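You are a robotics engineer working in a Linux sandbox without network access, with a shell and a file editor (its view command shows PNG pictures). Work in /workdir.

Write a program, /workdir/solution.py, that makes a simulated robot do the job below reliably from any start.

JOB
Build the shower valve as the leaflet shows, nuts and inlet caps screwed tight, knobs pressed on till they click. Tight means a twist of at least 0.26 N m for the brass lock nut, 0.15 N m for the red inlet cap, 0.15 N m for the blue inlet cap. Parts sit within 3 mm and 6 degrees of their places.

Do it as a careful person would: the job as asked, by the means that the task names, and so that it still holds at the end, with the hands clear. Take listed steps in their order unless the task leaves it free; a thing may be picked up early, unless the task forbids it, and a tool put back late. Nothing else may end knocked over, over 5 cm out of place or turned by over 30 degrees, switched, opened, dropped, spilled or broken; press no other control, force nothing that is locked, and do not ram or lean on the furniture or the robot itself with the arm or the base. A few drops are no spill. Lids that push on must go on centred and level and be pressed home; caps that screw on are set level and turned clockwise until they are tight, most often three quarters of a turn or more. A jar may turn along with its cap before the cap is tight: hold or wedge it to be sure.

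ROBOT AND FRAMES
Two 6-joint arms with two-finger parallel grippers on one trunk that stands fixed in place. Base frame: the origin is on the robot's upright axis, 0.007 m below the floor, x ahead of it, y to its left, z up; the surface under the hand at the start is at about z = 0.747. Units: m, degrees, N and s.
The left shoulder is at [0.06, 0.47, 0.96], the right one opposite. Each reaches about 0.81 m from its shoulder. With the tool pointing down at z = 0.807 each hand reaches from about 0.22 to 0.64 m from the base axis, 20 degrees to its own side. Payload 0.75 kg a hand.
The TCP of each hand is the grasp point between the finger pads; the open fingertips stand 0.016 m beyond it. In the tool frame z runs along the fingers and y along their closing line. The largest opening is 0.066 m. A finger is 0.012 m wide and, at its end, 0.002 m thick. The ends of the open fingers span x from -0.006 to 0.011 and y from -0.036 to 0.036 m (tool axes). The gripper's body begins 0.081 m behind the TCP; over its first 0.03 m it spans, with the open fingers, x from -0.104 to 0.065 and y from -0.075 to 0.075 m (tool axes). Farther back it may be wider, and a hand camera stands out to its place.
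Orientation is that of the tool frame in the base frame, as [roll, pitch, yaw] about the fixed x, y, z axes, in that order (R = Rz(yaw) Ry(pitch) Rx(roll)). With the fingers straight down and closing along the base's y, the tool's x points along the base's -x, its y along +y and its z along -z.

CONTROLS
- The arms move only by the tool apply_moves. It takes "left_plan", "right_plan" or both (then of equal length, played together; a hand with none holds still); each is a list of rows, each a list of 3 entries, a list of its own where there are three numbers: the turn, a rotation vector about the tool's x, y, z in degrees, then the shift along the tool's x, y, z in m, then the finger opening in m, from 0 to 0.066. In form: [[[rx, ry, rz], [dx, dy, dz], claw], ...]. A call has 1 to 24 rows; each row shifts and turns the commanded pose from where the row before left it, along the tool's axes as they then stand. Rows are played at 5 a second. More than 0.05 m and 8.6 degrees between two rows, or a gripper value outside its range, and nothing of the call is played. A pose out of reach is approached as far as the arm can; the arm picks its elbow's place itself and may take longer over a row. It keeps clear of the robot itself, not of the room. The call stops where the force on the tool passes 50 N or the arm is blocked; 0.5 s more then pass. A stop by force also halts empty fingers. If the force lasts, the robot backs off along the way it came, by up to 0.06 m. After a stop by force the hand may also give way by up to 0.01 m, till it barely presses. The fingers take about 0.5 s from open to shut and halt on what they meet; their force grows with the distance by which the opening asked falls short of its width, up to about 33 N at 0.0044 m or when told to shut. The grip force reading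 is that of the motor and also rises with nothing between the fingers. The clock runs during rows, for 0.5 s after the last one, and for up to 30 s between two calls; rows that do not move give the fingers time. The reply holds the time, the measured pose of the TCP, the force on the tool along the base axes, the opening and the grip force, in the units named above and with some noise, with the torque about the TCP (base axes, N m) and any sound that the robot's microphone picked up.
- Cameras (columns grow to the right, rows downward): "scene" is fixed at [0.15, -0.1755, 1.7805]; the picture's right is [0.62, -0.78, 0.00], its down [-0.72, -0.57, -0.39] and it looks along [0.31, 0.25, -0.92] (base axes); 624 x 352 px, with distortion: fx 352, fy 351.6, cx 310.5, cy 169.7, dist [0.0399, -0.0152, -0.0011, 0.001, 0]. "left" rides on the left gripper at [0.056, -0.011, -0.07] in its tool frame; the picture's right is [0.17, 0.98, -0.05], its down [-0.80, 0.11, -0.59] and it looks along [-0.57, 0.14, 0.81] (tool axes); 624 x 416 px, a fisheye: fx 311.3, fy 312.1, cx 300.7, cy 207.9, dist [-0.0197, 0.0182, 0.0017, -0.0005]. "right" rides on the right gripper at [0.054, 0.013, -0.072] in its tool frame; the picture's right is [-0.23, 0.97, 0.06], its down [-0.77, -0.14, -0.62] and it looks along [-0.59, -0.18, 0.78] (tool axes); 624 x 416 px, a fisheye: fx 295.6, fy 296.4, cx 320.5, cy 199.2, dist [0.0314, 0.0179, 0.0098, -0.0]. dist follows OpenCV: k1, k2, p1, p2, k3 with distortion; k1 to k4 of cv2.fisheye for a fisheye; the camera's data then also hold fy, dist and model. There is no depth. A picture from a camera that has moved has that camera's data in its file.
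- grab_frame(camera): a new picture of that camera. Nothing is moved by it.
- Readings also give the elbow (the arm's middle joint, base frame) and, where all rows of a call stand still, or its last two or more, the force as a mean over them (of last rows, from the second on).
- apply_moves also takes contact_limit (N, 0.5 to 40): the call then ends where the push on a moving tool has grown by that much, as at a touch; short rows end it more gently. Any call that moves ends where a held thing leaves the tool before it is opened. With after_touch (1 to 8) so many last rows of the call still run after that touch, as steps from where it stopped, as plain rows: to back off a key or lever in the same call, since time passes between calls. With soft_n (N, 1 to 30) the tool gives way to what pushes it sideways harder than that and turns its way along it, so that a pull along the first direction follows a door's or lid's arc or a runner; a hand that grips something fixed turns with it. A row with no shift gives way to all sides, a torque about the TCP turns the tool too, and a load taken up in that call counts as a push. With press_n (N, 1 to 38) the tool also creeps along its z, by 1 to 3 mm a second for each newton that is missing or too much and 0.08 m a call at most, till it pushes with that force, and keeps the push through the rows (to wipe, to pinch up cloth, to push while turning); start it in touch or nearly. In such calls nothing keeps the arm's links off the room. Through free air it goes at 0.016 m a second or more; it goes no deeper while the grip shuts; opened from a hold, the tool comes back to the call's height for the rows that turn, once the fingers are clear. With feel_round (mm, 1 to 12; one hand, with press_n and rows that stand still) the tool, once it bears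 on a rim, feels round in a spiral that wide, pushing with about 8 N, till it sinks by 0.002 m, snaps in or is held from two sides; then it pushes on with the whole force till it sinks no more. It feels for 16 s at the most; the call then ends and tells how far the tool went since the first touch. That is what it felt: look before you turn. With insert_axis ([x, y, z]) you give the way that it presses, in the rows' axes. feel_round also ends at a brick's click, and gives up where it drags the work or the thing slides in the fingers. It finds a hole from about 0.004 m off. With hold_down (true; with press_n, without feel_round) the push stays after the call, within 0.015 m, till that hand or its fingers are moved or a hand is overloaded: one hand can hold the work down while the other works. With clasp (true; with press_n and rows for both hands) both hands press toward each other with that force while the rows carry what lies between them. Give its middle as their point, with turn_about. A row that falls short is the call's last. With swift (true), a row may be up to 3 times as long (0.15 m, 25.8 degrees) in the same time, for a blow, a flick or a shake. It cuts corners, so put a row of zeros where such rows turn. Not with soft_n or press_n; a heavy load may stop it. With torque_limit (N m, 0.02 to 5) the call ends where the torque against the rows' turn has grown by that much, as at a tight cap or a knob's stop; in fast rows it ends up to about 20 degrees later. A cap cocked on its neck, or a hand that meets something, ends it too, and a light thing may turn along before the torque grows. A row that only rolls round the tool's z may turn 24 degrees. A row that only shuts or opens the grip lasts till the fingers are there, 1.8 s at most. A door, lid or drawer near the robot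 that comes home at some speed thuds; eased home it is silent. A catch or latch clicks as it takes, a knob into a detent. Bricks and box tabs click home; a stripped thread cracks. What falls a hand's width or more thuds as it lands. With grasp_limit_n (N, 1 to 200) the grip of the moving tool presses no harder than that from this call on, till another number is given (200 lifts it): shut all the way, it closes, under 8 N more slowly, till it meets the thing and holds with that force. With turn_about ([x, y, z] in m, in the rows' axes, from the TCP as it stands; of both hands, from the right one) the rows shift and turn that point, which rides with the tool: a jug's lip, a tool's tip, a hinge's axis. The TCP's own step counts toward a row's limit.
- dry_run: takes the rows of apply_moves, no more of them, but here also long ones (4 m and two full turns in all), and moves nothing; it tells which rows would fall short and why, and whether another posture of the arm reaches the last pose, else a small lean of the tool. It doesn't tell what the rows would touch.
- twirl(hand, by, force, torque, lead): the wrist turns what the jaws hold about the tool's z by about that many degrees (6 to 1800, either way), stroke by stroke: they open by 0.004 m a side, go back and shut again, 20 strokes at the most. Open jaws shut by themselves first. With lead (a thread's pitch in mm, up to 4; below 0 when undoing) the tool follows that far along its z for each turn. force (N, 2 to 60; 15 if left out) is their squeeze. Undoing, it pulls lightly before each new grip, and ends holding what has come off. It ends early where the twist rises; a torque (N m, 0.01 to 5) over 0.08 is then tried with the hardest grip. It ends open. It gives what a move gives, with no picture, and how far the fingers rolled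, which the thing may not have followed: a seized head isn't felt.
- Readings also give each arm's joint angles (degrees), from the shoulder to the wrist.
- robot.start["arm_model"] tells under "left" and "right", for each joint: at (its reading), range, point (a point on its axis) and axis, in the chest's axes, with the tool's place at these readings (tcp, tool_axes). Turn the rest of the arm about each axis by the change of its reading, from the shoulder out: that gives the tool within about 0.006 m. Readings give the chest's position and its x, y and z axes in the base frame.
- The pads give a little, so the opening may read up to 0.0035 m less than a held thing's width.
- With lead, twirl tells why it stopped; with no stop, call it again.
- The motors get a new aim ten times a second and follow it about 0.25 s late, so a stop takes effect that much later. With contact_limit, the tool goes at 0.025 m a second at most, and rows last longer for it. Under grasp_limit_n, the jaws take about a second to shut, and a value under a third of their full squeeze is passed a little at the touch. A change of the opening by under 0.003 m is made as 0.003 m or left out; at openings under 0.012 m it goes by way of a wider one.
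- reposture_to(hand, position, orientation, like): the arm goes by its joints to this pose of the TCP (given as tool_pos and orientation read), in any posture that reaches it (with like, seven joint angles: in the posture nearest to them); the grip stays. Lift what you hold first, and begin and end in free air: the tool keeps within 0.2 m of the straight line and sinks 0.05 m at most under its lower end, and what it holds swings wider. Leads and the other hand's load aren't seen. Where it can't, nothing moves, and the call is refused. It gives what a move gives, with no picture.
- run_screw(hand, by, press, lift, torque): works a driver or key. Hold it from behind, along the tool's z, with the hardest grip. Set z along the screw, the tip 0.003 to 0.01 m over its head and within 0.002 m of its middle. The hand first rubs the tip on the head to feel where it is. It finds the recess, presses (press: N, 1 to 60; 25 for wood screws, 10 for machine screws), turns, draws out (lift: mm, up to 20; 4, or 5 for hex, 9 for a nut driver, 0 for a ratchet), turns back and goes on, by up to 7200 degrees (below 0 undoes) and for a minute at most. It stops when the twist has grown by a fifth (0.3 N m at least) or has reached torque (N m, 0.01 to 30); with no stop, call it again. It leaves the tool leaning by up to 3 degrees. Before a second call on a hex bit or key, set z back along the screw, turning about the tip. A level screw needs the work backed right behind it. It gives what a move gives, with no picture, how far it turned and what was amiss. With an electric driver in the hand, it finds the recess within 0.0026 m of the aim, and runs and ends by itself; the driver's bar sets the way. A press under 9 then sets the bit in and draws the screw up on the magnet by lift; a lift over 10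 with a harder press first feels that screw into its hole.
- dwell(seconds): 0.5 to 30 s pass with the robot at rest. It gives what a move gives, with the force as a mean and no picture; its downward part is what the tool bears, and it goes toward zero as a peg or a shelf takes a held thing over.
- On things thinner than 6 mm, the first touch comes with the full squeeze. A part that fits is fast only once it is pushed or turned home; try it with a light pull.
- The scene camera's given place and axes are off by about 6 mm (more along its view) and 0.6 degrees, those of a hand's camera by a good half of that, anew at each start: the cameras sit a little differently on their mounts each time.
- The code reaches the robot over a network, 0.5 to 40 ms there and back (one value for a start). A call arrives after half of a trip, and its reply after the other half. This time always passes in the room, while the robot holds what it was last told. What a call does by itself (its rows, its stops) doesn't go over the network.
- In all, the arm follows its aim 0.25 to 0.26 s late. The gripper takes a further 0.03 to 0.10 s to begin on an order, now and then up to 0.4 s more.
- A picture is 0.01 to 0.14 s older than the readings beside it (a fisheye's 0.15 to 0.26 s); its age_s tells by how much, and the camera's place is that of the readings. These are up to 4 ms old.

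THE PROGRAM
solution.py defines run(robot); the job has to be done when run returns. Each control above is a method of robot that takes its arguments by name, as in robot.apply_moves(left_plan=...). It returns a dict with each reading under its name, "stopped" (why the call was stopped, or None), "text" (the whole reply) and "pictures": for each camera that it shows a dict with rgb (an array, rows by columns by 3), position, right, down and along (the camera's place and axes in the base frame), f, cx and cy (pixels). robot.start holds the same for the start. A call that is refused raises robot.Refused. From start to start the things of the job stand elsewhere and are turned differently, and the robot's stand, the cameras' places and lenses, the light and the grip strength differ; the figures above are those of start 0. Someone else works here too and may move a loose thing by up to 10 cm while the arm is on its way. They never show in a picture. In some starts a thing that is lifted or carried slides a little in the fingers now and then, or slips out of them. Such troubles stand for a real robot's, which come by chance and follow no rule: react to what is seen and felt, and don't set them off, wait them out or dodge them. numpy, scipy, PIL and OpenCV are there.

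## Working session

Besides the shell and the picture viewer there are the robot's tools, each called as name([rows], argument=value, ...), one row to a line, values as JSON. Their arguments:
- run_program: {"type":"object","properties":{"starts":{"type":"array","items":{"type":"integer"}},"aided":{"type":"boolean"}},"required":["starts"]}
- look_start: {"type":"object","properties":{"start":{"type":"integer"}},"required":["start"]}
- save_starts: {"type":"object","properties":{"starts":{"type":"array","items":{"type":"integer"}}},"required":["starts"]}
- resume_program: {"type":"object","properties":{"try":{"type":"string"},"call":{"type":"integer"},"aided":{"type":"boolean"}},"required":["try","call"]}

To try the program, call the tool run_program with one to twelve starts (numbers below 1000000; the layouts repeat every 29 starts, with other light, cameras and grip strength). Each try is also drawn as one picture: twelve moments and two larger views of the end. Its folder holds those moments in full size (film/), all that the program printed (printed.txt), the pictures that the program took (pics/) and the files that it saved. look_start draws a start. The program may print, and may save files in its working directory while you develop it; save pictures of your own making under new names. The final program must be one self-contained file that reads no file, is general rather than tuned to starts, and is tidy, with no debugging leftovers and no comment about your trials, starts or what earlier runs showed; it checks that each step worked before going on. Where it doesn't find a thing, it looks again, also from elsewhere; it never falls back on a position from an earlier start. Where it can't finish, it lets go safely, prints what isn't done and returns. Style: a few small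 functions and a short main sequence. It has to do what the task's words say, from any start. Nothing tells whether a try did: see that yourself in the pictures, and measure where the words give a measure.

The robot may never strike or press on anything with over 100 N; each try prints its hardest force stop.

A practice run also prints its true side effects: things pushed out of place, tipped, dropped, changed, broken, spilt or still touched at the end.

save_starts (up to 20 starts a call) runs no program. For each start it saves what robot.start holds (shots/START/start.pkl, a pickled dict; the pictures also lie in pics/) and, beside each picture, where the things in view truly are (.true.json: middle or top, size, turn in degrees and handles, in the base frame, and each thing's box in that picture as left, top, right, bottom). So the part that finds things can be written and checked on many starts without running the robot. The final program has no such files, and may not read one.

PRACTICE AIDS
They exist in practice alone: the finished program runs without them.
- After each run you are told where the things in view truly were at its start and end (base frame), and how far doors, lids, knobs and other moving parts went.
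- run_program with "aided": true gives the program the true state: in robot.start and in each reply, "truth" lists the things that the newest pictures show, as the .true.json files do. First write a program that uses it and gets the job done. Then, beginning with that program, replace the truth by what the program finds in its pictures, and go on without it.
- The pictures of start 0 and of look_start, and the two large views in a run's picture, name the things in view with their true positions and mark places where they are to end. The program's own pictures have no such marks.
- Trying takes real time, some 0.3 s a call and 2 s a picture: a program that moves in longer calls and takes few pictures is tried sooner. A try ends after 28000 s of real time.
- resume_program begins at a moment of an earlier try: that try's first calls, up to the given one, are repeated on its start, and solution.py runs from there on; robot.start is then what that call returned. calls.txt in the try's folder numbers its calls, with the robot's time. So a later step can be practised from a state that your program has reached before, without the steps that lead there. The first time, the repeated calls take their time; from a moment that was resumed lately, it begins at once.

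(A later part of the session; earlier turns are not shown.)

```bash
cd /workdir && cat src/a_geometry.py src/b_arm.py src/c_view.py
```

```text
"""Builds the shower valve of the leaflet with two soft arms and their hand cameras."""
import itertools
from dataclasses import dataclass, replace
from functools import cache, cached_property

import cv2
import numpy as np
from scipy.optimize import least_squares
from scipy.spatial.transform import Rotation

MM, DEG = 0.001, np.pi / 180
X, Y, UP = np.eye(3)


class Trouble(Exception):
    """A step did not work."""


# ---------------------------------------------------------------- geometry

def turn(vector):
    return cv2.Rodrigues(np.asarray(vector, float))[0]


def turn_of(rotation):
    return Rotation.from_matrix(rotation[:3, :3]).as_rotvec()


def frame(rotation=np.eye(3), at=(0, 0, 0)):
    pose = np.eye(4)
    pose[:3, :3], pose[:3, 3] = rotation, at
    return pose


def inverse(pose):
    return frame(pose[:3, :3].T, -pose[:3, :3].T @ pose[:3, 3])


def carry(pose, points):
    return np.asarray(points) @ pose[:3, :3].T + pose[:3, 3]


def nudged(pose, shift, spin=(0, 0, 0)):
    """The pose shifted, and turned about its own origin, both in the outer axes."""
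    return frame(turn(spin) @ pose[:3, :3], pose[:3, 3] + shift)


def gap(pose, other):
    """The shift and turn that lead from the other pose to this one."""
    return np.r_[pose[:3, 3] - other[:3, 3], turn_of(pose[:3, :3] @ other[:3, :3].T)]


def length(vectors):
    return np.sqrt(np.einsum('...i,...i', vectors, vectors))


def unit(vectors):
    return vectors / (length(vectors)[..., None] + 1e-12)


def swing(a, b):
    """The shortest turn from direction a to direction b."""
    axis = np.cross(a, b)
    return unit(axis) * np.arctan2(length(axis), a @ b)


def tilt(pose):
    return np.arccos(np.clip(pose[2, 2], -1, 1))


def pointing(at, yaw, lean=0.0):
    """A tool pose with the fingers down, then swung by lean toward the direction yaw."""
    return frame(turn(UP * yaw) @ turn(Y * (np.pi - lean)), at)


# ---------------------------------------------------------------- arms

SHOULDER = {'left': np.array([0.06, 0.47, 0.96]), 'right': np.array([0.06, -0.47, 0.96])}
UPPER_ARM, FOREARM, WRIST_TO_TCP = np.array([0.06, 0, 0.3]), 0.3, 0.1997
JOINT_RANGE = np.array([[-120, -100, 30, -150, 8, -165], [120, 67, 150, 150, 120, 165]]) * DEG
STIFFNESS = np.array([100, 265, 227, 60, 60, 10.4])
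OPEN, FINGERTIP = 0.066, 0.016
TRUNK_FRONT, TRUNK_TOP = 0.17, 0.833
# Cross sections of a finger in the tool frame (mm): x from and to, y from and to beyond its pad, z.
FINGER = np.array([(-1.4, 8.4, 0, 2.5, 16), (-10.5, 13.7, 2.6, 13.5, -10), (-19.5, 19, 5.2, 24.5, -35),
                   (-24, 29, 6, 26, -50), (-30, 29, 6, 26, -65), (-30, 24, 6, 30, -81)])


def forward(side, joints):
    """The tool pose at these joint angles."""
    upper = turn(UP * joints[0]) @ turn(Y * joints[1])
    fore = upper @ turn(Y * joints[2])
    tool = fore @ turn(UP * joints[3]) @ turn(Y * joints[4]) @ turn(UP * joints[5])
    return frame(tool, SHOULDER[side] + upper @ UPPER_ARM + FOREARM * fore[:, 2] + WRIST_TO_TCP * tool[:, 2])


def joints_for(side, pose):
    """The joint angles for a tool pose; the arm is stretched where the pose is too far."""
    wrist = pose[:3, 3] - WRIST_TO_TCP * pose[:3, 2] - SHOULDER[side]
    upper, crank = length(UPPER_ARM), np.arctan2(UPPER_ARM[0], UPPER_ARM[2])
    bend = np.arccos(np.clip((wrist @ wrist - upper ** 2 - FOREARM ** 2) / (2 * upper * FOREARM), -1, 1))
    waist = np.arctan2(wrist[1], wrist[0])
    lift = (np.arctan2(length(wrist[:2]), wrist[2]) - crank
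            - np.arctan2(FOREARM * np.sin(bend), upper + FOREARM * np.cos(bend)))
    rest = (turn(UP * waist) @ turn(Y * (lift + bend + crank))).T @ pose[:3, :3]
    return np.array([waist, lift, bend + crank, np.arctan2(rest[1, 2], rest[0, 2]),
                     np.arccos(np.clip(rest[2, 2], -1, 1)), np.arctan2(rest[2, 1], -rest[2, 0])])


def aim_for(side, joints, senses, push):
    """The aim that brings the joints there against sag and against friction in these senses, pressing down so."""
    pose = forward(side, joints)
    stretch = length((carry(pose, -0.15 * UP) - SHOULDER[side])[:2]) - 0.5
    lead = senses * [0.08, 1.15 + 1.7 * stretch, 0.27, 0.08, 0.12, 0.1] - [0, 1.47 + 3.2 * stretch, 0, 0, 0, 0]
    if push:
        levers = [(forward(side, joints + 0.001 * axis) - pose)[2, 3] / 0.001 for axis in np.eye(6)]
        return joints + lead * DEG - push * np.array(levers) / STIFFNESS
    return joints + lead * DEG


def path_between(side, start, end, step, twist):
    """Tool poses from one posture to another, with all joints turning evenly."""
    distance = length(gap(forward(side, end), forward(side, start))[:3])
    count = int(max(distance / step, abs(end - start).max() / twist)) + 1
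    return [forward(side, joints) for joints in np.linspace(start, end, count + 1)]


def line(start, end):
    """Poses along the straight way from one pose to another."""
    shift, spin = np.split(gap(end, start), 2)
    return [nudged(start, k * shift, k * spin) for k in np.linspace(0, 1, int(length(shift) / 0.02) + 2)[1:]]


@cache
def hull(opening):
    """Points on the fingers and on the front of the gripper's body, in the tool frame."""
    points = list(itertools.product(np.linspace(-45, 35, 9), np.linspace(-75, 75, 16), [-81]))
    points += itertools.product(np.linspace(-104, 65, 18), np.linspace(-30, 30, 7), [-76, -110])
    for z in np.r_[16:-20:-3, -20:-82:-6]:
        x0, x1, y0, y1 = (np.interp(-z, -FINGER[:, 4], column) for column in FINGER.T[:4])
        across = np.linspace(y0, y1, 3) + opening / 2 / MM
        points += itertools.product(np.linspace(x0, x1, 5), np.r_[across, -across], [z])
    return np.array(points) * MM


def rows_along(poses, claw):
    """Rows for apply_moves that lead from each pose to the next."""
    rows = []
    for start, end in zip(poses, poses[1:]):
        shift, spin = np.split(gap(end, start), 2)
        count = int(max(length(shift) / 0.049, length(spin) / (8.5 * DEG))) + 1
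        for k in range(count):
            axes = turn(spin * k / count) @ start[:3, :3]
            rows.append([list(spin @ axes / count / DEG), list(shift @ axes / count), claw])
    return rows


class Hand:
    """One arm. Its poses are true ones: the readings corrected by the calibrated joint offsets."""

    def __init__(self, robot, side):
        self.robot, self.side, self.reply = robot, side, robot.start
        self.offsets = np.zeros(6)
        self.given_mount = inverse(self.read_pose) @ camera_pose(robot.start['pictures'][side])
        self.mount = self.given_mount
        self.senses = np.zeros(6)
        self.aim = aim_for(side, self.joints, self.senses, 0)
        self.claw, self.sounds = OPEN, ''

    def reading(self, name):
        return np.array(self.reply[f'{self.side}_{name}'])

    @property
    def read_pose(self):
        rotation = Rotation.from_euler('xyz', self.reading('orientation'), degrees=True)
        return frame(rotation.as_matrix(), self.reading('tool_pos'))

    @property
    def joints(self):
        return joints_for(self.side, self.read_pose)

    @property
    def pose(self):
        return forward(self.side, self.joints + self.offsets)

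    def camera_at(self, joints):
        return forward(self.side, joints + self.offsets) @ self.mount

    def bearing(self, point):
        """The direction from the shoulder to a point."""
        return np.arctan2(*(point[:2] - SHOULDER[self.side][:2])[::-1])

    def margins(self, pose):
        """How many degrees each joint stays from the ends of its range at a pose."""
        joints = joints_for(self.side, pose) - self.offsets
        return np.minimum(joints - JOINT_RANGE[0], JOINT_RANGE[1] - joints) / DEG

    def leeway(self, pose):
        """How much nearer to the trunk the gripper may come than it is at a pose."""
        points = carry(forward(self.side, joints_for(self.side, pose) - self.offsets), hull(OPEN))
        return length(np.maximum(points[:, ::2] - [TRUNK_FRONT, TRUNK_TOP], 0)).min() - 14 * MM

    def reaches(self, pose):
        return (self.margins(pose) > [0, 3, 2, 0, 7, 0]).all() and self.leeway(pose) > 12 * MM

    def eased(self, pose):
        """The pose, leant outward about the TCP as far as the arm needs to reach it."""
        across = turn(UP * self.bearing(pose[:3, 3]))[:, 1]
        for _ in range(45):
            bend, wrist = self.margins(pose)[[2, 4]]
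            if bend > -2 or wrist < 0:
                break
            pose = nudged(pose, 0, -across * DEG)
        return pose

    def call(self, control, **arguments):
        try:
            self.reply = getattr(self.robot, control)(**arguments)
        except self.robot.Refused as refusal:
            raise Trouble(f'a move is refused ({refusal})') from refusal
        self.sounds += str(self.reply.get('heard', ''))
        return self.reply

    def rest(self, count):
        return [[[0, 0, 0], [0, 0, 0], self.claw]] * count

    def play(self, rows):
        """Plays the rows and tells whether all of them ran; if not, the aim starts anew from where the hand is."""
        for first in range(0, len(rows), 24):
            reply = self.call('apply_moves', **{self.side + '_plan': rows[first:first + 24]})
            if reply['stopped'] or 'out of reach' in reply['text']:
                self.senses = np.zeros(6)
                self.aim = aim_for(self.side, self.joints, self.senses, 0)
                return False
        return True

    def move(self, *poses, push=None, step=0.04, pause=1):
        """Moves through the poses: in touch with a push (N), else freely, learning from where the hand lands."""
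        way, aims, run = [self.joints], [self.aim], 0
        for pose in poses:
            way.append(joints_for(self.side, pose) - self.offsets)
            leg = way[-1] - way[-2]
            run = leg[1] + run * (run * leg[1] >= 0)
            self.senses = np.clip(self.senses + leg / (0.12 * DEG), -1, 1)
            aims.append(aim_for(self.side, way[-1], self.senses, push))
        legs = [path_between(self.side, *leg, step, 8.4 * DEG) for leg in itertools.pairwise(aims)]
        self.aim = aims[-1]
        arrived = self.play([row for leg in legs for row in rows_along(leg, self.claw)] + self.rest(pause))
        if push is None and arrived and self.reading('wrist_force')[2] < 7:
            miss = self.joints - way[-1]
            trust = np.interp(min(abs(run), (run + miss[1]) * np.sign(run)) / DEG, [0.1, 0.4, 2], [0, 0.4, 0.8])
            miss[1] = trust / 0.3 * (miss[1] + miss[2] / 2) - miss[2] / 2
            self.aim = self.aim + 0.3 * miss
        return arrived

    def glide(self, pose, **options):
        return self.move(*map(self.eased, line(self.pose, pose)), **options)

    def travel(self, pose, height):
        """Goes up to the height, over to the pose and down to it."""
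        def raised(low):
            return nudged(low, UP * max(0, height - low[2, 3]))

        rise, fall = line(self.pose, raised(self.pose)), line(raised(pose), pose)
        ends = (joints_for(self.side, self.eased(raised(end))) for end in (self.pose, pose))
        over = [raised(between) for between in path_between(self.side, *ends, 0.07, 15 * DEG)[1:]]
        return self.move(*map(self.eased, rise + over + fall))

    def settle(self, pose, within=1 * MM, tries=4):
        """Repeats small moves until the TCP rests at the pose; returns how far off it stays."""
        for _ in range(tries):
            arrived = self.glide(pose, step=0.008)
            miss = gap(pose, self.pose)
            if not arrived or length(miss[:2]) < within and abs(miss[2]) < 1.3 * within:
                break
        return length(miss[:3])

    def relax(self):
        """Stops pressing on whatever the hand touches."""
        self.senses = np.zeros(6)
        self.move(self.pose, push=2, step=6 * MM)

    def grip(self, opening):
        self.claw = opening
        self.play(self.rest(2))

    def let_go(self):
        """Opens the fingers where they are, just enough, and lifts them clear."""
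        self.relax()
        self.grip(min(OPEN, max(self.claw, self.reading('width') + 14 * MM * (self.claw == 0))))
        self.glide(nudged(self.pose, UP * 0.05), step=0.01)

    def look(self):
        self.call('dwell', seconds=0.5)
        picture = self.robot.grab_frame(camera=self.side)['pictures'][self.side]
        joints = joints_for(self.side, camera_pose(picture) @ inverse(self.given_mount))
        return HandView(picture, self, joints, float(self.reading('width')))


# ---------------------------------------------------------------- pictures

SIGHT = 0.42
RED, BLUE, GOLD, WHITE, DARK = range(8, 13)


def camera_pose(picture):
    axes = np.array([picture['right'], picture['down'], picture['along']]).T
    return frame(Rotation.from_matrix(axes).as_matrix(), picture['position'])


def sample(image, pixels):
    """The image at sub-pixel places; zero outside it."""
    shape = pixels.shape[:-1] + image.shape[2:]
    if not pixels.size:
        return np.zeros(shape)
    return cv2.remap(image, np.float32(pixels).reshape(-1, pixels.shape[-2], 2), None, cv2.INTER_LINEAR).reshape(shape)


class View:
    """A picture with the lens and the place of its camera."""

    def __init__(self, picture):
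        self.picture = picture

    @cached_property
    def image(self):
        return cv2.GaussianBlur(np.asarray(self.picture['rgb'], np.float32), (0, 0), 0.7)

    @property
    def camera(self):
        return camera_pose(self.picture)

    def pixels(self, points):
        """Where points of the camera's frame show in the picture."""
        k, (x, y, z) = [float(c) for c in self.picture['dist']], np.moveaxis(points, -1, 0)
        if self.picture['model'] == 'fisheye':
            radius = np.hypot(x, y) + 1e-12
            angle = np.arctan2(radius, z)
            t = np.minimum(angle * angle, 2.2)
            gain = angle * (1 + t * (k[0] + t * (k[1] + t * (k[2] + t * k[3])))) / radius
            u, v = x * gain, y * gain
        else:
            x, y = x / z, y / z
            t = np.minimum(x * x + y * y, 1.5)
            gain = 1 + t * (k[0] + t * (k[1] + t * k[4])) + 2 * k[2] * y + 2 * k[3] * x
            u, v = x * gain + k[3] * t, y * gain + k[2] * t
        return np.stack([u * self.picture['f'] + self.picture['cx'], v * self.picture['fy'] + self.picture['cy']], -1)

    def trace(self, points, tangents):
        """Pixels and picture normals of edge points of the camera's frame."""
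        pixels = self.pixels(points)
        along = unit(self.pixels(points + 0.2 * MM * tangents) - pixels)
        return pixels, along[..., ::-1] * [-1, 1]

    @cached_property
    def free(self):
        """One where the picture shows the room."""
        return np.pad(np.ones(np.array(self.image.shape[:2]) - 8, np.float32), 4)

    @cached_property
    def cues(self):
        """Maps from 0 to 100: edges across each of eight directions, then each of the hues."""
        dx, dy = (cv2.Sobel(np.sqrt(self.image + 10), -1, *order, scale=0.125) for order in ((1, 0), (0, 1)))
        slopes = [length(dx * np.cos(angle) + dy * np.sin(angle)) for angle in np.float32(np.arange(8) * np.pi / 8)]
        maps = [1 - 0.1 / (np.maximum(slopes[k] - slopes[k - 4], 0) ** 2 + 0.1) for k in range(8)]
        red, green, blue = np.moveaxis(self.image, -1, 0)
        hues = [((red - green - np.maximum(green - blue, 0)) / (red + 20), 0.15, 0.35),
                ((blue - red) / (blue + 20), 0.15, 0.33),
                ((np.minimum(red, 1.4 * green) - blue) / (red + 10), 0.35, 0.65),
                (np.minimum(red, blue), 110, 200), (-np.maximum(red, blue), -110, -55)]
        maps += [np.clip((value - low) / (high - low), 0, 1) for value, low, high in hues]
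        return np.array([np.int8(100 * cue * self.free) for cue in maps])

    @cached_property
    def loose_cues(self):
        """The cues with some leeway in place, and edges only as far as they stand out."""
        maps = self.cues.copy()
        for edges in maps[:8]:
            wide = cv2.GaussianBlur(cv2.dilate(np.float32(edges), np.ones((2, 2))), (0, 0), 0.8)
            edges[:] = wide - 0.8 * cv2.blur(wide, (17, 17))
        return maps

    def blank(self, points):
        """Takes what lies within these points of the room out of the picture."""
        pixels = self.pixels(carry(inverse(self.camera), points))
        cv2.fillConvexPoly(self.free, cv2.convexHull(np.int32(pixels.round())), 0)

    def plain_round(self, points):
        """How far round each point of the room the picture shows neither an edge nor white paper."""
        busy = (cv2.blur(np.float32(self.cues[:8].max(0)), (3, 3)) > 25) | (self.free < 0.5)
        busy |= self.image.min(2) > np.maximum(170, 0.85 * self.image.max(2))
        seen = carry(inverse(self.camera), points)
        room = sample(cv2.distanceTransform(np.uint8(~busy), cv2.DIST_L2, 3), self.pixels(seen))
        return room * length(seen) / self.picture['f'] * (length(seen) < SIGHT)

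    def nearest_edges(self, pixels, normals, reach):
        """How far along each normal the best edge lies, and whether there is one."""
        steps = np.arange(-reach - 1, reach + 1.01, 0.5)
        line = pixels[:, None] + normals[:, None] * steps[:, None]
        across = (normals[:, ::-1] * [-1, 1])[:, None]
        profile = sum(sample(self.image, line + k * across) for k in (-1, 0, 1)) / 3
        slope = length(profile[:, 2:] - profile[:, :-2]) * (sample(self.free, line[:, 1:-1]) > 0.5)
        before, peak, after = slope[:, :-2], slope[:, 1:-1], slope[:, 2:]
        merit = ((peak >= before) & (peak > after) & (peak > 5) & (before * after > 0)) \
            * np.minimum(peak, 25 + 0.1 * peak) * np.exp(-(steps[2:-2] / reach) ** 2)
        best = np.arange(len(pixels)), merit.argmax(1)
        curve = np.minimum(before[best] - 2 * peak[best] + after[best], -1e-6)
        return steps[2:-2][best[1]] + 0.25 * (before[best] - after[best]) / curve, merit[best] > 0


class HandView(View):
    """A picture of a hand camera, placed by the joint angles and the hand's calibration."""

    def __init__(self, picture, hand, joints, opening):
        super().__init__(picture)
        self.hand, self.joints, self.opening = hand, joints, opening

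    @property
    def tool(self):
        return forward(self.hand.side, self.joints + self.hand.offsets)

    @property
    def camera(self):
        return self.hand.camera_at(self.joints)

    @cached_property
    def free(self):
        fingers = np.zeros(self.image.shape[:2], np.float32)
        for side, sections in itertools.product((-1, 1), itertools.pairwise(FINGER * MM)):
            corners = [(x, side * (y + self.opening / 2), section[4])
                       for section in sections for x in section[:2] for y in section[2:4]]
            pixels = self.pixels(carry(inverse(self.hand.mount), corners))
            cv2.fillConvexPoly(fingers, cv2.convexHull(np.int32(pixels.round())), 1)
        return super().free * (1 - cv2.dilate(fingers, np.ones((7, 7))))


def fit_edges(views, pose, edges_of, reaches, doubt):
    """Moves a pose until the model's edges lie on those of the pictures.

    edges_of(eye) gives the points and tangents seen from an eye in the model's frame; doubt is how far
    each of the pose's six values may be off. Returns the pose, the share of edges found and the fit's
    information matrix.
    """
    first, prior = pose, np.diag(1 / np.asarray(doubt) ** 2)
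    cameras = [view.camera for view in views]
    for reach in reaches:
        slopes, misses, found = (np.concatenate(column) for column in zip(
            *[edge_misses(view, camera, pose, edges_of, reach) for view, camera in zip(views, cameras)]))
        change = np.zeros(6)
        for width in (reach / 2, reach / 3, reach / 4):
            weight = found / (1 + ((misses - slopes @ change) / width) ** 2) / max(1, width) ** 2
            information = slopes.T * weight @ slopes
            change = np.linalg.solve(information + prior, slopes.T * weight @ misses - prior @ gap(pose, first))
        pose = nudged(pose, change[:3], change[3:])
    share = np.sum(found & (abs(misses - slopes @ change) < 0.8)) / (len(found) + 10)
    return pose, share, information


def edge_misses(view, camera, pose, edges_of, reach):
    """For each visible edge point: how the pose moves it, how far off its edge is, whether one is there."""
    relative = inverse(camera) @ pose
    points, tangents = edges_of(inverse(relative)[:3, 3])
    seen = carry(relative, points)
    pixels, normals = view.trace(seen, tangents @ relative[:3, :3].T)
    misses, found = view.nearest_edges(pixels, normals, reach)
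    moved = view.pixels(seen + 0.1 * MM * camera[:3, None, :3]) - pixels
    slopes = (moved * normals).sum(-1).T / (0.1 * MM)
    slopes = np.c_[slopes, np.cross(points @ pose[:3, :3].T, slopes)]
    free = sample(view.free, pixels) > 0.5
    return slopes[free], misses[free] * found[free], found[free]
```

```bash
cd /workdir && cat src/d_body.py src/e_parts.py
```

```text
# ---------------------------------------------------------------- the valve body
# Shapes are in nominal millimetres; the size of the whole kit is measured during calibration.
# A slab is (x, y, half length, half width, corner radius, top).

BORES = [(-65.45, 18.5), (0, 18.5), (65.45, 18.5)]
INLETS = [(-33.65, -35.9), (33.65, -35.9)]
BORE_TOP, INLET_TOP = 56, 41.3
PLATE, BLOCK = (0, 0, 110, 70, 11.6, 8), (0, 18.5, 91, 25.1, 12.5, 33.7)
LABELS = [(x, -59.5, 18.8, 7.15, 0.01, 8.2) for x, _ in INLETS]


def discs(centres, radius, top):
    return [(x, y, radius, radius, radius, top) for x, y in centres]


BODY_LINES = ([PLATE, BLOCK] + LABELS + discs(itertools.product((-99, 99), (-59, 59)), 3.35, 9.9)
              + discs(BORES, 11, BORE_TOP) + discs(BORES, 13.1, BORE_TOP)
              + discs(INLETS, 7.3, INLET_TOP) + discs(INLETS, 9.65, INLET_TOP))
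BODY_SLABS = ([BLOCK] + discs(BORES, 13.5, BORE_TOP) + discs(BORES, 17, 42)
              + discs(INLETS, 10, INLET_TOP) + discs(INLETS, 13, 32)
              + [slab for s in (-1, 1) for slab in
                 [(34 * s, -20, 7, 20, 1, 28), (50 * s, -36, 14, 11, 1, 30), (66 * s, 52, 11, 10, 1, 30)]])


def outline(slab, spacing):
    """Points round the top of a slab, and the outward normals there."""
    x, y, half_x, half_y, radius, top = slab
    a, b = half_x - radius, half_y - radius
    knots = np.cumsum(np.array([0] + [2 * b, np.pi * radius / 2, 2 * a, np.pi * radius / 2] * 2) + 1e-9)
    along = np.arange(spacing / 2, knots[-1], spacing)
    angle = np.interp(along, knots, np.arange(9) // 2 * np.pi / 2)
    normals = np.c_[np.cos(angle), np.sin(angle), 0 * angle]
    core = np.c_[x + a * np.interp(along, knots, [1, 1, 1, -1, -1, -1, -1, 1, 1]),
                 y + b * np.interp(along, knots, [-1, 1, 1, 1, 1, -1, -1, -1, -1]), 0 * angle + top]
    return core + radius * normals, normals


def beside(points, slab):
    """How far points lie outside a slab, seen from above."""
    x, y, half_x, half_y, radius, _ = slab
    return np.hypot(np.maximum(abs(points[..., 0] - x) - half_x + radius, 0),
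                    np.maximum(abs(points[..., 1] - y) - half_y + radius, 0)) - radius


def hidden(points, eye, slabs):
    """Which points the slabs hide from the eye."""
    rays = (eye - points) / np.maximum(eye[2] - points[:, 2:], 1)
    covered = np.zeros(len(points), bool)
    for slab in slabs:
        low = np.flatnonzero(~covered & (points[:, 2] < slab[5] - 1))
        rise = (slab[5] - points[low, 2:]) * np.linspace(0.05, 1, 6)
        covered[low] = (beside(points[low, None] + rays[low, None] * rise[..., None], slab) < 1).any(1)
    return covered


class Body:
    """The valve body: its pose, the kit's size in metres per nominal millimetre, and what stands on it."""
    points, normals = (np.concatenate(column) for column in zip(*[outline(slab, 3) for slab in BODY_LINES]))

    def __init__(self, pose, size):
        self.pose, self.size, self.fittings = pose, size, {}

    @property
    def slabs(self):
        return BODY_SLABS + [slab for (kind, place), height in self.fittings.items()
                             for radius, _, top in kind.drums for slab in discs([place], radius, height + top)]

    def edges(self, eye):
        eye = eye / self.size
        flank = (beside(self.points, PLATE) > -0.1) & (((eye - self.points) * self.normals).sum(1) > 0)
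        shown = ~flank & ~hidden(self.points, eye, self.slabs)
        return self.points[shown] * self.size, np.cross(UP, self.normals[shown])

    def all_edges(self, eye):
        """The edges of the body together with those of its fittings."""
        edges, feet = [np.hstack(self.edges(eye))], [(kind, np.r_[at, z]) for (kind, at), z in self.fittings.items()]
        for kind, foot in feet:
            points, tangents = (column[::2] for column in kind.edges(eye / self.size - foot))
            shown = ~hidden(points + foot, eye / self.size, BODY_SLABS)
            edges.append(np.c_[(points + foot) * self.size, tangents][shown])
        edges = np.concatenate(edges)
        for kind, foot in feet:
            edges = edges[~kind.hides(edges[:, :3] / self.size - foot, eye / self.size - foot)]
        return np.hsplit(edges, 2)

    def hides(self, points, eye):
        return hidden(*(carry(inverse(self.pose), some) / self.size for some in (points, eye)), self.slabs)

    def buries(self, part):
        """Whether much of a part would be within the brass."""
        return self.hides(part.skin, part.middle + UP).mean() > 0.2

    def spot(self, place, height):
        """The pose of a point of the body."""
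        return self.pose @ frame(at=np.r_[place, height] * self.size)


def body_guesses(view, middle, span, yaws, size):
    """Likely poses of the body, from the look of its grey plate round the brass."""
    cell = 4 * MM

    def ground(half):
        steps = np.arange(-half, half + cell / 2, cell)
        return np.stack(np.meshgrid(steps, steps, [PLATE[5] * size], indexing='ij'), -1)[:, :, 0]

    field, patch = ground(span + 0.14) + middle, ground(0.14)
    pixels = view.pixels(carry(inverse(view.camera), field))
    red, _, blue = np.moveaxis(sample(view.image, pixels), -1, 0)
    free = sample(view.free, pixels) > 0.5
    warmth = np.maximum(red, 2.5 * (red - blue))
    warm = (np.clip(warmth / np.percentile(np.r_[warmth[free], 1], 80), 0.4, 0.8) - 0.6) * free
    guesses = []
    for yaw in yaws:
        local = (patch @ turn(UP * yaw) / size).reshape(-1, 3)
        rim = beside(local, PLATE)
        brass = hidden(local, (view.camera[:3, 3] - middle) @ turn(UP * yaw) / size, BODY_SLABS)
        zones = [(rim < 0) & ~brass, brass, (rim > 0) & (rim < 14)]
        pattern = sum(weight * zone / zone.sum() for weight, zone in zip((-2, 1, 1), zones))
        match = cv2.matchTemplate(np.float32(warm), np.float32(pattern).reshape(patch.shape[:2]), cv2.TM_CCORR)
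        place = field[tuple(np.array(np.unravel_index(match.argmax(), match.shape)) + len(patch) // 2)]
        guesses.append((match.max(), frame(turn(UP * yaw), [place[0], place[1], middle[2]])))
    return [pose for _, pose in sorted(guesses, key=lambda guess: -guess[0])[:4]]


def find_body(view, body, span, yaws):
    """The best fit of the body in a picture, searched within span of where it is thought to be."""
    best = None, 0, None
    for guess in [body.pose] + body_guesses(view, body.pose[:3, 3], span, yaws, body.size):
        for stretch in (0, 0.05, -0.05):
            start = nudged(guess, stretch * (guess[:3, 3] - view.camera[:3, 3]))
            fit = fit_edges([view], start, body.edges, (12, 9, 7, 5, 4, 3, 2, 1.5), [0.02] * 3 + [4 * DEG] * 3)
            best = max(best, fit, key=lambda candidate: candidate[1])
            if best[1] > 0.7:
                return best
    return best


# ---------------------------------------------------------------- calibration

def vantage(hand, target, distance, yaw, lean):
    """The tool pose from which the camera sees the target just ahead of the fingertips."""
    pose = pointing(np.zeros(3), yaw, lean)
    return nudged(pose, target - carry(pose @ hand.mount, distance * unit(np.array([0, -0.3, 1]))))


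def first_sight(hand):
    """Looks over the middle of the table from several places until the body is found."""
    for place in ((0.44, 0.03), (0.42, 0.13), (0.42, -0.07), (0.52, 0.03), (0.34, 0.03), (0.4, 0.22)):
        body = Body(frame(at=[*place, 0.742]), 1.06 * MM)
        middle = body.pose[:3, 3]
        poses = [vantage(hand, middle, 0.4, hand.bearing(middle), lean * DEG) for lean in range(5, 45, 5)]
        hand.move(next(filter(hand.reaches, poses)))
        view = hand.look()
        body.pose, share, _ = find_body(view, body, 0.2, np.arange(0, 360, 8) * DEG)
        if share > 0.55:
            return body
    raise Trouble('the valve body is not found')


def solve_calibration(body, hands, sights):
    """Fits joint offsets, camera mounts and the body's pose and size to the sightings."""
    anchor = frame(turn(UP * np.arctan2(body.pose[1, 0], body.pose[0, 0])), [*body.pose[:2, 3], 0.742])
    doubt = np.r_[0.1, 0.1, 0.015, 0.1 * DEG, 0.1 * DEG, 1, 0.06 * MM,
                  ([1 * DEG, 1.5 * DEG, 2 * DEG] + [3 * DEG] * 3 + [3 * MM] * 3 + [0.25 * DEG] * 3) * len(hands)]

    def misses(scaled):
        values = scaled * doubt
        body.pose, body.size = nudged(anchor, values[:3], values[3:6]), 1.06 * MM + values[6]
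        for hand, own in zip(hands, values[7:].reshape(-1, 12)):
            hand.offsets, hand.mount = own[:6], nudged(hand.given_mount, own[6:9], own[9:])
        errors = [weight @ gap(hand.camera_at(joints) @ frame(seen[:3, :3], seen[:3, 3] * body.size), body.pose)
                  for hand, joints, seen, weight in sights]
        return np.concatenate([scaled] + [error / (1 + error @ error / 30) ** 0.25 for error in errors])

    misses(least_squares(misses, np.zeros(len(doubt)), method='lm', xtol=1e-4, ftol=1e-4).x)


def calibrate(body, hand, hands, sights):
    """Looks at the body from many postures and learns from that where the hand truly is."""
    play = np.diag(np.array([0.25 * MM] * 3 + [0.06 * DEG] * 3) ** 2)
    count = len(sights)
    for distance, yaw, lean, roll in ((0.34, 0, 10, 0), (0.28, 0, 0, 0), (0.28, 0, 25, 0), (0.28, 30, 20, 20),
                                      (0.25, 0, 0, 60), (0.27, -20, 15, 120), (0.27, 0, 0, 150), (0.22, 0, 0, 0),
                                      (0.28, -30, 20, -20), (0.25, 0, 0, -60), (0.27, 20, 15, -120),
                                      (0.27, 0, 0, -150)):
        middle = body.spot((0, 0), 30)[:3, 3]
        poses = [vantage(hand, middle, distance, hand.bearing(middle) + yaw * DEG, more * DEG)
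                 @ frame(turn(-UP * roll * DEG)) for more in range(lean, 50, 3)]
        poses = [nudged(pose, UP * max(0, middle[2] + 0.11 - pose[2, 3])) for pose in poses]
        pose = next(filter(hand.reaches, poses), None)
        if pose is None:
            continue
        hand.move(pose)
        view = hand.look()
        heading = np.arctan2(body.pose[1, 0], body.pose[0, 0])
        seen, share, information = find_body(view, body, 0.06, heading + np.arange(-12, 13, 6) * DEG)
        if share > 0.55:
            seen = inverse(view.camera) @ seen
            weight = np.linalg.cholesky(np.linalg.inv(np.linalg.inv(information) + play)).T
            sights.append((hand, view.joints, frame(seen[:3, :3], seen[:3, 3] / body.size), weight))
            solve_calibration(body, hands, sights)
    if len(sights) < count + 5:
        raise Trouble(f'the {hand.side} hand sees too little of the body')


# ---------------------------------------------------------------- loose parts

@dataclass(frozen=True)
class Kind:
    """A sort of part: drums (radius, foot, top) and further rims (radius, height) in nominal millimetres."""
    name: str
    height: float
    drums: tuple
    rims: tuple
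    paint: tuple
    bore: float = 0

    @cached_property
    def radius(self):
        return max(drum[0] for drum in self.drums)

    @cached_property
    def circles(self):
        circles = [(radius, end) for radius, *ends in self.drums for end in ends] + list(self.rims)
        rounds = [outline(*discs([(0, 0)], *circle), 0.6 + self.radius / 20) for circle in circles]
        points, normals = (np.concatenate(column) for column in zip(*rounds))
        return points, np.cross(UP, normals)

    @cached_property
    def spots(self):
        ring = np.array([turn(UP * angle)[:, 0] for angle in np.arange(0, 360, 15) * DEG])
        return (np.concatenate([radius * ring + height * UP for _, radius, height in self.paint]),
                np.repeat([hue for hue, *_ in self.paint], len(ring)))

    def hides(self, points, eye):
        """Which points, given in the part's frame, it hides from the eye."""
        rays = eye - points
        nearest = -(points * rays)[:, :2].sum(1) / (length(rays[:, :2]) ** 2 + 1e-9)
        covered = np.zeros(len(points), bool)
        for radius, foot, top in self.drums:
            ends = np.clip((np.array([[foot + 0.2], [top - 0.2]]) - points[:, 2]) / (rays[:, 2] + 1e-9), 0, 1)
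            passing = points + rays * np.clip(nearest, ends.min(0), ends.max(0))[:, None]
            covered |= (ends[0] != ends[1]) & (length(passing[:, :2]) < radius - 0.05)
        leaving = points + rays * (self.height - points[:, 2:]) / (rays[:, 2:] + 1e-9)
        return covered & (np.maximum(length(points[:, :2]), length(leaving[:, :2])) > self.bore + 0.05)

    def edges(self, eye):
        points, tangents = ([column] for column in self.circles)
        for radius, foot, top in self.drums:
            if length(eye[:2]) > radius + 0.12 * abs(eye[2]):
                heights = np.arange(foot + 1, top - 0.5, length(eye - UP * top) / length(eye[:2]))
                for angle in np.arctan2(eye[1], eye[0]) + np.arccos(radius / length(eye[:2])) * np.array([-1, 1]):
                    points.append(heights[:, None] * UP + radius * turn(UP * angle)[:, 0])
                    tangents.append(0 * points[-1] + UP)
        points, tangents = np.concatenate(points), np.concatenate(tangents)
        shown = ~self.hides(points, eye)
        return points[shown], tangents[shown]


STRAINER = Kind('strainer', 39, ((6.7, 0.5, 37.3),),
                ((6.7, 2.8), (6.7, 12.2), (6.7, 14.2), (6.7, 23.7), (6.7, 25.5), (6.7, 35.4), (5.8, 38.3)),
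                ((WHITE, 3, 39), (DARK, 6.5, 31), (DARK, 6.5, 19)))
RED_CAP, BLUE_CAP = (Kind(name, 26, ((13.2, 0, 24.7),), ((12.3, 26), (10.5, 0)), ((hue, 8, 26), (hue, 13.2, 12)))
                     for name, hue in (('red cap', RED), ('blue cap', BLUE)))
CARTRIDGE = ((10.25, 1, 37), (7.4, 37.5, 59), (4.3, 60.2, 72))
FLOW = Kind('flow cartridge', 73, CARTRIDGE, ((10.25, 8), (3.05, 73)),
            ((BLUE, 10.3, 25), (BLUE, 8.8, 37.5), (GOLD, 7.4, 50)))
THERMOSTAT = Kind('thermostat cartridge', 73, CARTRIDGE, ((3.05, 73),),
                  ((GOLD, 10.3, 34), (GOLD, 8.8, 37.5), (GOLD, 7.4, 50)))
NUT = Kind('lock nut', 15, ((16.5, 0, 14.7),), ((8, 15), (13.7, 0)), ((GOLD, 12, 15), (GOLD, 16.5, 8)))
STOP_RING = Kind('stop ring', 10, ((12.9, 0, 9.8),), ((7.8, 10), (7.8, 0)), ((GOLD, 10.4, 10),), 7.8)
SLEEVE = Kind('sleeve', 44, ((22.7, 0, 21.3), (20.1, 22, 43.9)), ((18, 44),), ((DARK, 8, 44),))
TRIM_RING = Kind('trim ring', 9, ((27, 0, 7),), ((21.1, 9), (21.1, 0)), ((DARK, 24, 9),), 21.1)
FLOW_KNOB, HEAT_KNOB = (Kind(name, top, ((20.7, 0, top - 2),), ((18.9, top), (12.1, top)), ((hue, 8, top),))
                        for name, top, hue in (('flow knob', 26, WHITE), ('temperature knob', 34, RED)))


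@dataclass(eq=False)
class Part:
    """A part; the origin of its pose is the middle of its foot. Its host is the body, if that may hide some of it."""
    kind: Kind
    pose: np.ndarray
    size: float
    score: float = 0
    host: Body = None

    def exposed(self, points, eye):
        if not self.host:
            return np.ones(len(points), bool)
        return ~self.host.hides(carry(self.pose, points * self.size), carry(self.pose, eye))

    def edges(self, eye):
        points, tangents = self.kind.edges(eye / self.size)
        shown = self.exposed(points, eye)
        return points[shown] * self.size, tangents[shown]

    def at(self, height):
        return carry(self.pose, UP * height * self.size)

    @property
    def middle(self):
        return self.at(self.kind.height / 2)

    @cached_property
    def skin(self):
        return carry(self.pose, self.kind.circles[0][::3] * self.size)

    def resting(self, rest, ground):
        """The part turned as given, with its middle over a point of the ground that it rests on."""
        half, upright = self.kind.height / 2 * self.size, abs(rest[2, 2])
        middle = ground + UP * (half * upright + self.kind.radius * self.size * np.sqrt(max(0, 1 - upright ** 2)))
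        return replace(self, pose=frame(rest, middle - half * rest[:, 2]))

    def pattern(self, view, camera):
        """The pixels at which the part should show in a view, and the cue expected at each."""
        relative = inverse(camera) @ self.pose
        eye = inverse(relative)[:3, 3]
        points, tangents = self.edges(eye)
        pixels, normals = view.trace(carry(relative, points), tangents @ relative[:3, :3].T)
        directions = np.round(np.arctan2(normals[:, 1], normals[:, 0]) * 8 / np.pi).astype(int) % 8
        spots, hues = self.kind.spots
        shown = ~self.kind.hides(spots, eye / self.size) & self.exposed(spots, eye)
        return np.r_[pixels, view.pixels(carry(relative, spots[shown] * self.size))], np.r_[directions, hues[shown]]

    def likeness(self, view):
        """How well its edges and hues agree with a view, and how much of it is in sight."""
        pixels, cues = self.pattern(view, view.camera)
        values, shown = look_up(view.cues, cues, pixels), sample(view.free, pixels) > 0.5
        edges, hues = (values[some].sum() / max(some.sum(), 1) for some in (shown & (cues < 8), shown & (cues >= 8)))
        return 0.75 * edges + 0.25 * hues, shown.sum() / max(len(shown), 1)

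    def fitted(self, views, reaches, shift, lean):
        """The part moved onto the edges in the views, by about so much at most."""
        centre = UP * self.kind.height / 2 * self.size

        def edges(eye):
            points, tangents = self.edges(eye + centre)
            return points - centre, tangents

        doubt = np.r_[shift * np.ones(3), lean, lean, lean]
        pose = fit_edges(views, self.pose @ frame(at=centre), edges, reaches, doubt)[0]
        return replace(self, pose=pose @ frame(at=-centre))

    def best_shift(self, view, camera, shifts):
        """The part moved by whichever of the shifts suits the view best, with a score for that."""
        pixels, cues = (column[::3] for column in self.pattern(view, camera))
        here, there = (view.pixels(carry(inverse(camera), self.middle + offset)) for offset in (0, shifts))
        weights = np.where(cues < 8, 1 / max(np.sum(cues < 8), 1), 0.25 / max(np.sum(cues >= 8), 1))
        scores = look_up(view.loose_cues, cues, pixels + (there - here)[:, None]) @ weights
        return replace(self, pose=nudged(self.pose, shifts[scores.argmax()]), score=scores.max())

    def refound(self, view, lean, poses=None, span=8 * MM):
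        """The part's best fit in a close view, searched within span of its line of sight or of the given poses."""
        camera = view.camera
        ray, shifts = unit(self.middle - camera[:3, 3]), grid(span, 0.5 * MM) @ camera[:3, :3].T
        poses = poses or [nudged(self.pose, ray * depth * MM) for depth in (-8, -4, 0, 4, 8)]
        guesses = ranked(replace(self, pose=pose).best_shift(view, camera, shifts) for pose in poses)[:8]
        fits = [guess.fitted([view], (6, 4, 3, 2, 2, 1.5), 3 * MM, lean) for guess in guesses]
        fits = [replace(fit, score=fit.likeness(view)[0]) for fit in fits + [self.fitted([view], (2, 1.5), MM, lean)]]
        return max(fits, key=lambda fit: fit.score - min(0.15, 14 * length(fit.middle - self.middle)))

    @cached_property
    def posts(self):
        """Upright cylinders (x, y, radius, top) that cover the part."""
        slant = np.sin(tilt(self.pose))
        return [(*centre[:2], radius * self.size, centre[2] + radius * self.size * slant + 1 * MM)
                for radius, foot, top in self.kind.drums
                for centre in map(self.at, np.linspace(foot, top, int((top - foot) * slant / 6) + 2))]


def grid(half, step):
    """Level shifts on a square grid."""
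    return np.array(list(itertools.product(*[np.arange(-half, half + step / 2, step)] * 2, [0])))


def look_up(maps, cues, pixels):
    columns, rows = np.moveaxis((pixels + 0.5).astype(int), -1, 0)
    return maps[cues, rows.clip(0, maps.shape[1] - 1), columns.clip(0, maps.shape[2] - 1)] / np.float32(100)


def ranked(parts):
    return sorted(parts, key=lambda part: -part.score)


def sightings(view, kind, rests, body):
    """The likeliest places of a kind of part on the table in one view, resting in any of the given ways."""
    camera, within, part = view.camera, grid(18 * MM, 1.5 * MM), Part(kind, frame(), body.size)
    nodes = grid(0.72, 36 * MM) + [0.5, 0, body.pose[2, 3] + 5 * MM]
    reach = np.min([length((nodes - shoulder)[:, :2]) for shoulder in SHOULDER.values()], 0)
    nodes = nodes[(reach < 0.8) & (nodes[:, 0] > TRUNK_FRONT + 0.03)]
    seen = carry(inverse(camera), nodes + UP * 15 * MM)
    nodes = nodes[(length(seen) < SIGHT) & (sample(cv2.blur(view.free, (21, 21)), view.pixels(seen)) > 0.2)]
    found = ranked(part.resting(rest, node).best_shift(view, camera, within) for rest in rests for node in nodes)
    found = itertools.islice(itertools.filterfalse(body.buries, found), 12 + len(rests) // 2)
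    found = [part.fitted([view], (4, 3, 2, 2, 1.5), 5 * MM, 5 * DEG) for part in found]
    return [replace(part, score=np.prod(part.likeness(view))) for part in found]


def in_sight(part, views, body):
    return [view for view in views if length(part.middle - view.camera[:3, 3]) < SIGHT
            and not body.hides([part.middle], view.camera[:3, 3])[0] and part.likeness(view)[1] > 0.6]


def confirmed(part, views, body):
    """The part fitted to all the views that show its place, scored by how well they agree."""
    views = in_sight(part, views, body)
    if not views:
        return replace(part, score=0)
    part = part.fitted(views, (6, 4, 3), 6 * MM, 5 * DEG)
    scores = sorted(part.fitted([view], (3, 2, 1.5), 2 * MM, 2 * DEG).likeness(view)[0] for view in views)
    return replace(part, score=np.average([0.45] + scores, weights=np.r_[0.3, np.linspace(1, 0.5, len(views))[::-1]]))


def distinct(parts, others=()):
    """The best of the parts that overlap neither each other nor the others."""
    kept = []
    for part in ranked(parts):
        axis = np.linspace(part.at(part.kind.height / 6), part.at(part.kind.height * 5 / 6), 5)[:, None]
        if all(length((axis - np.linspace(other.at(0), other.at(other.kind.height), 7))[..., :2]).min()
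               > 0.6 * (part.kind.radius + other.kind.radius) * part.size for other in [*others, *kept]):
            kept.append(part)
    return kept
```

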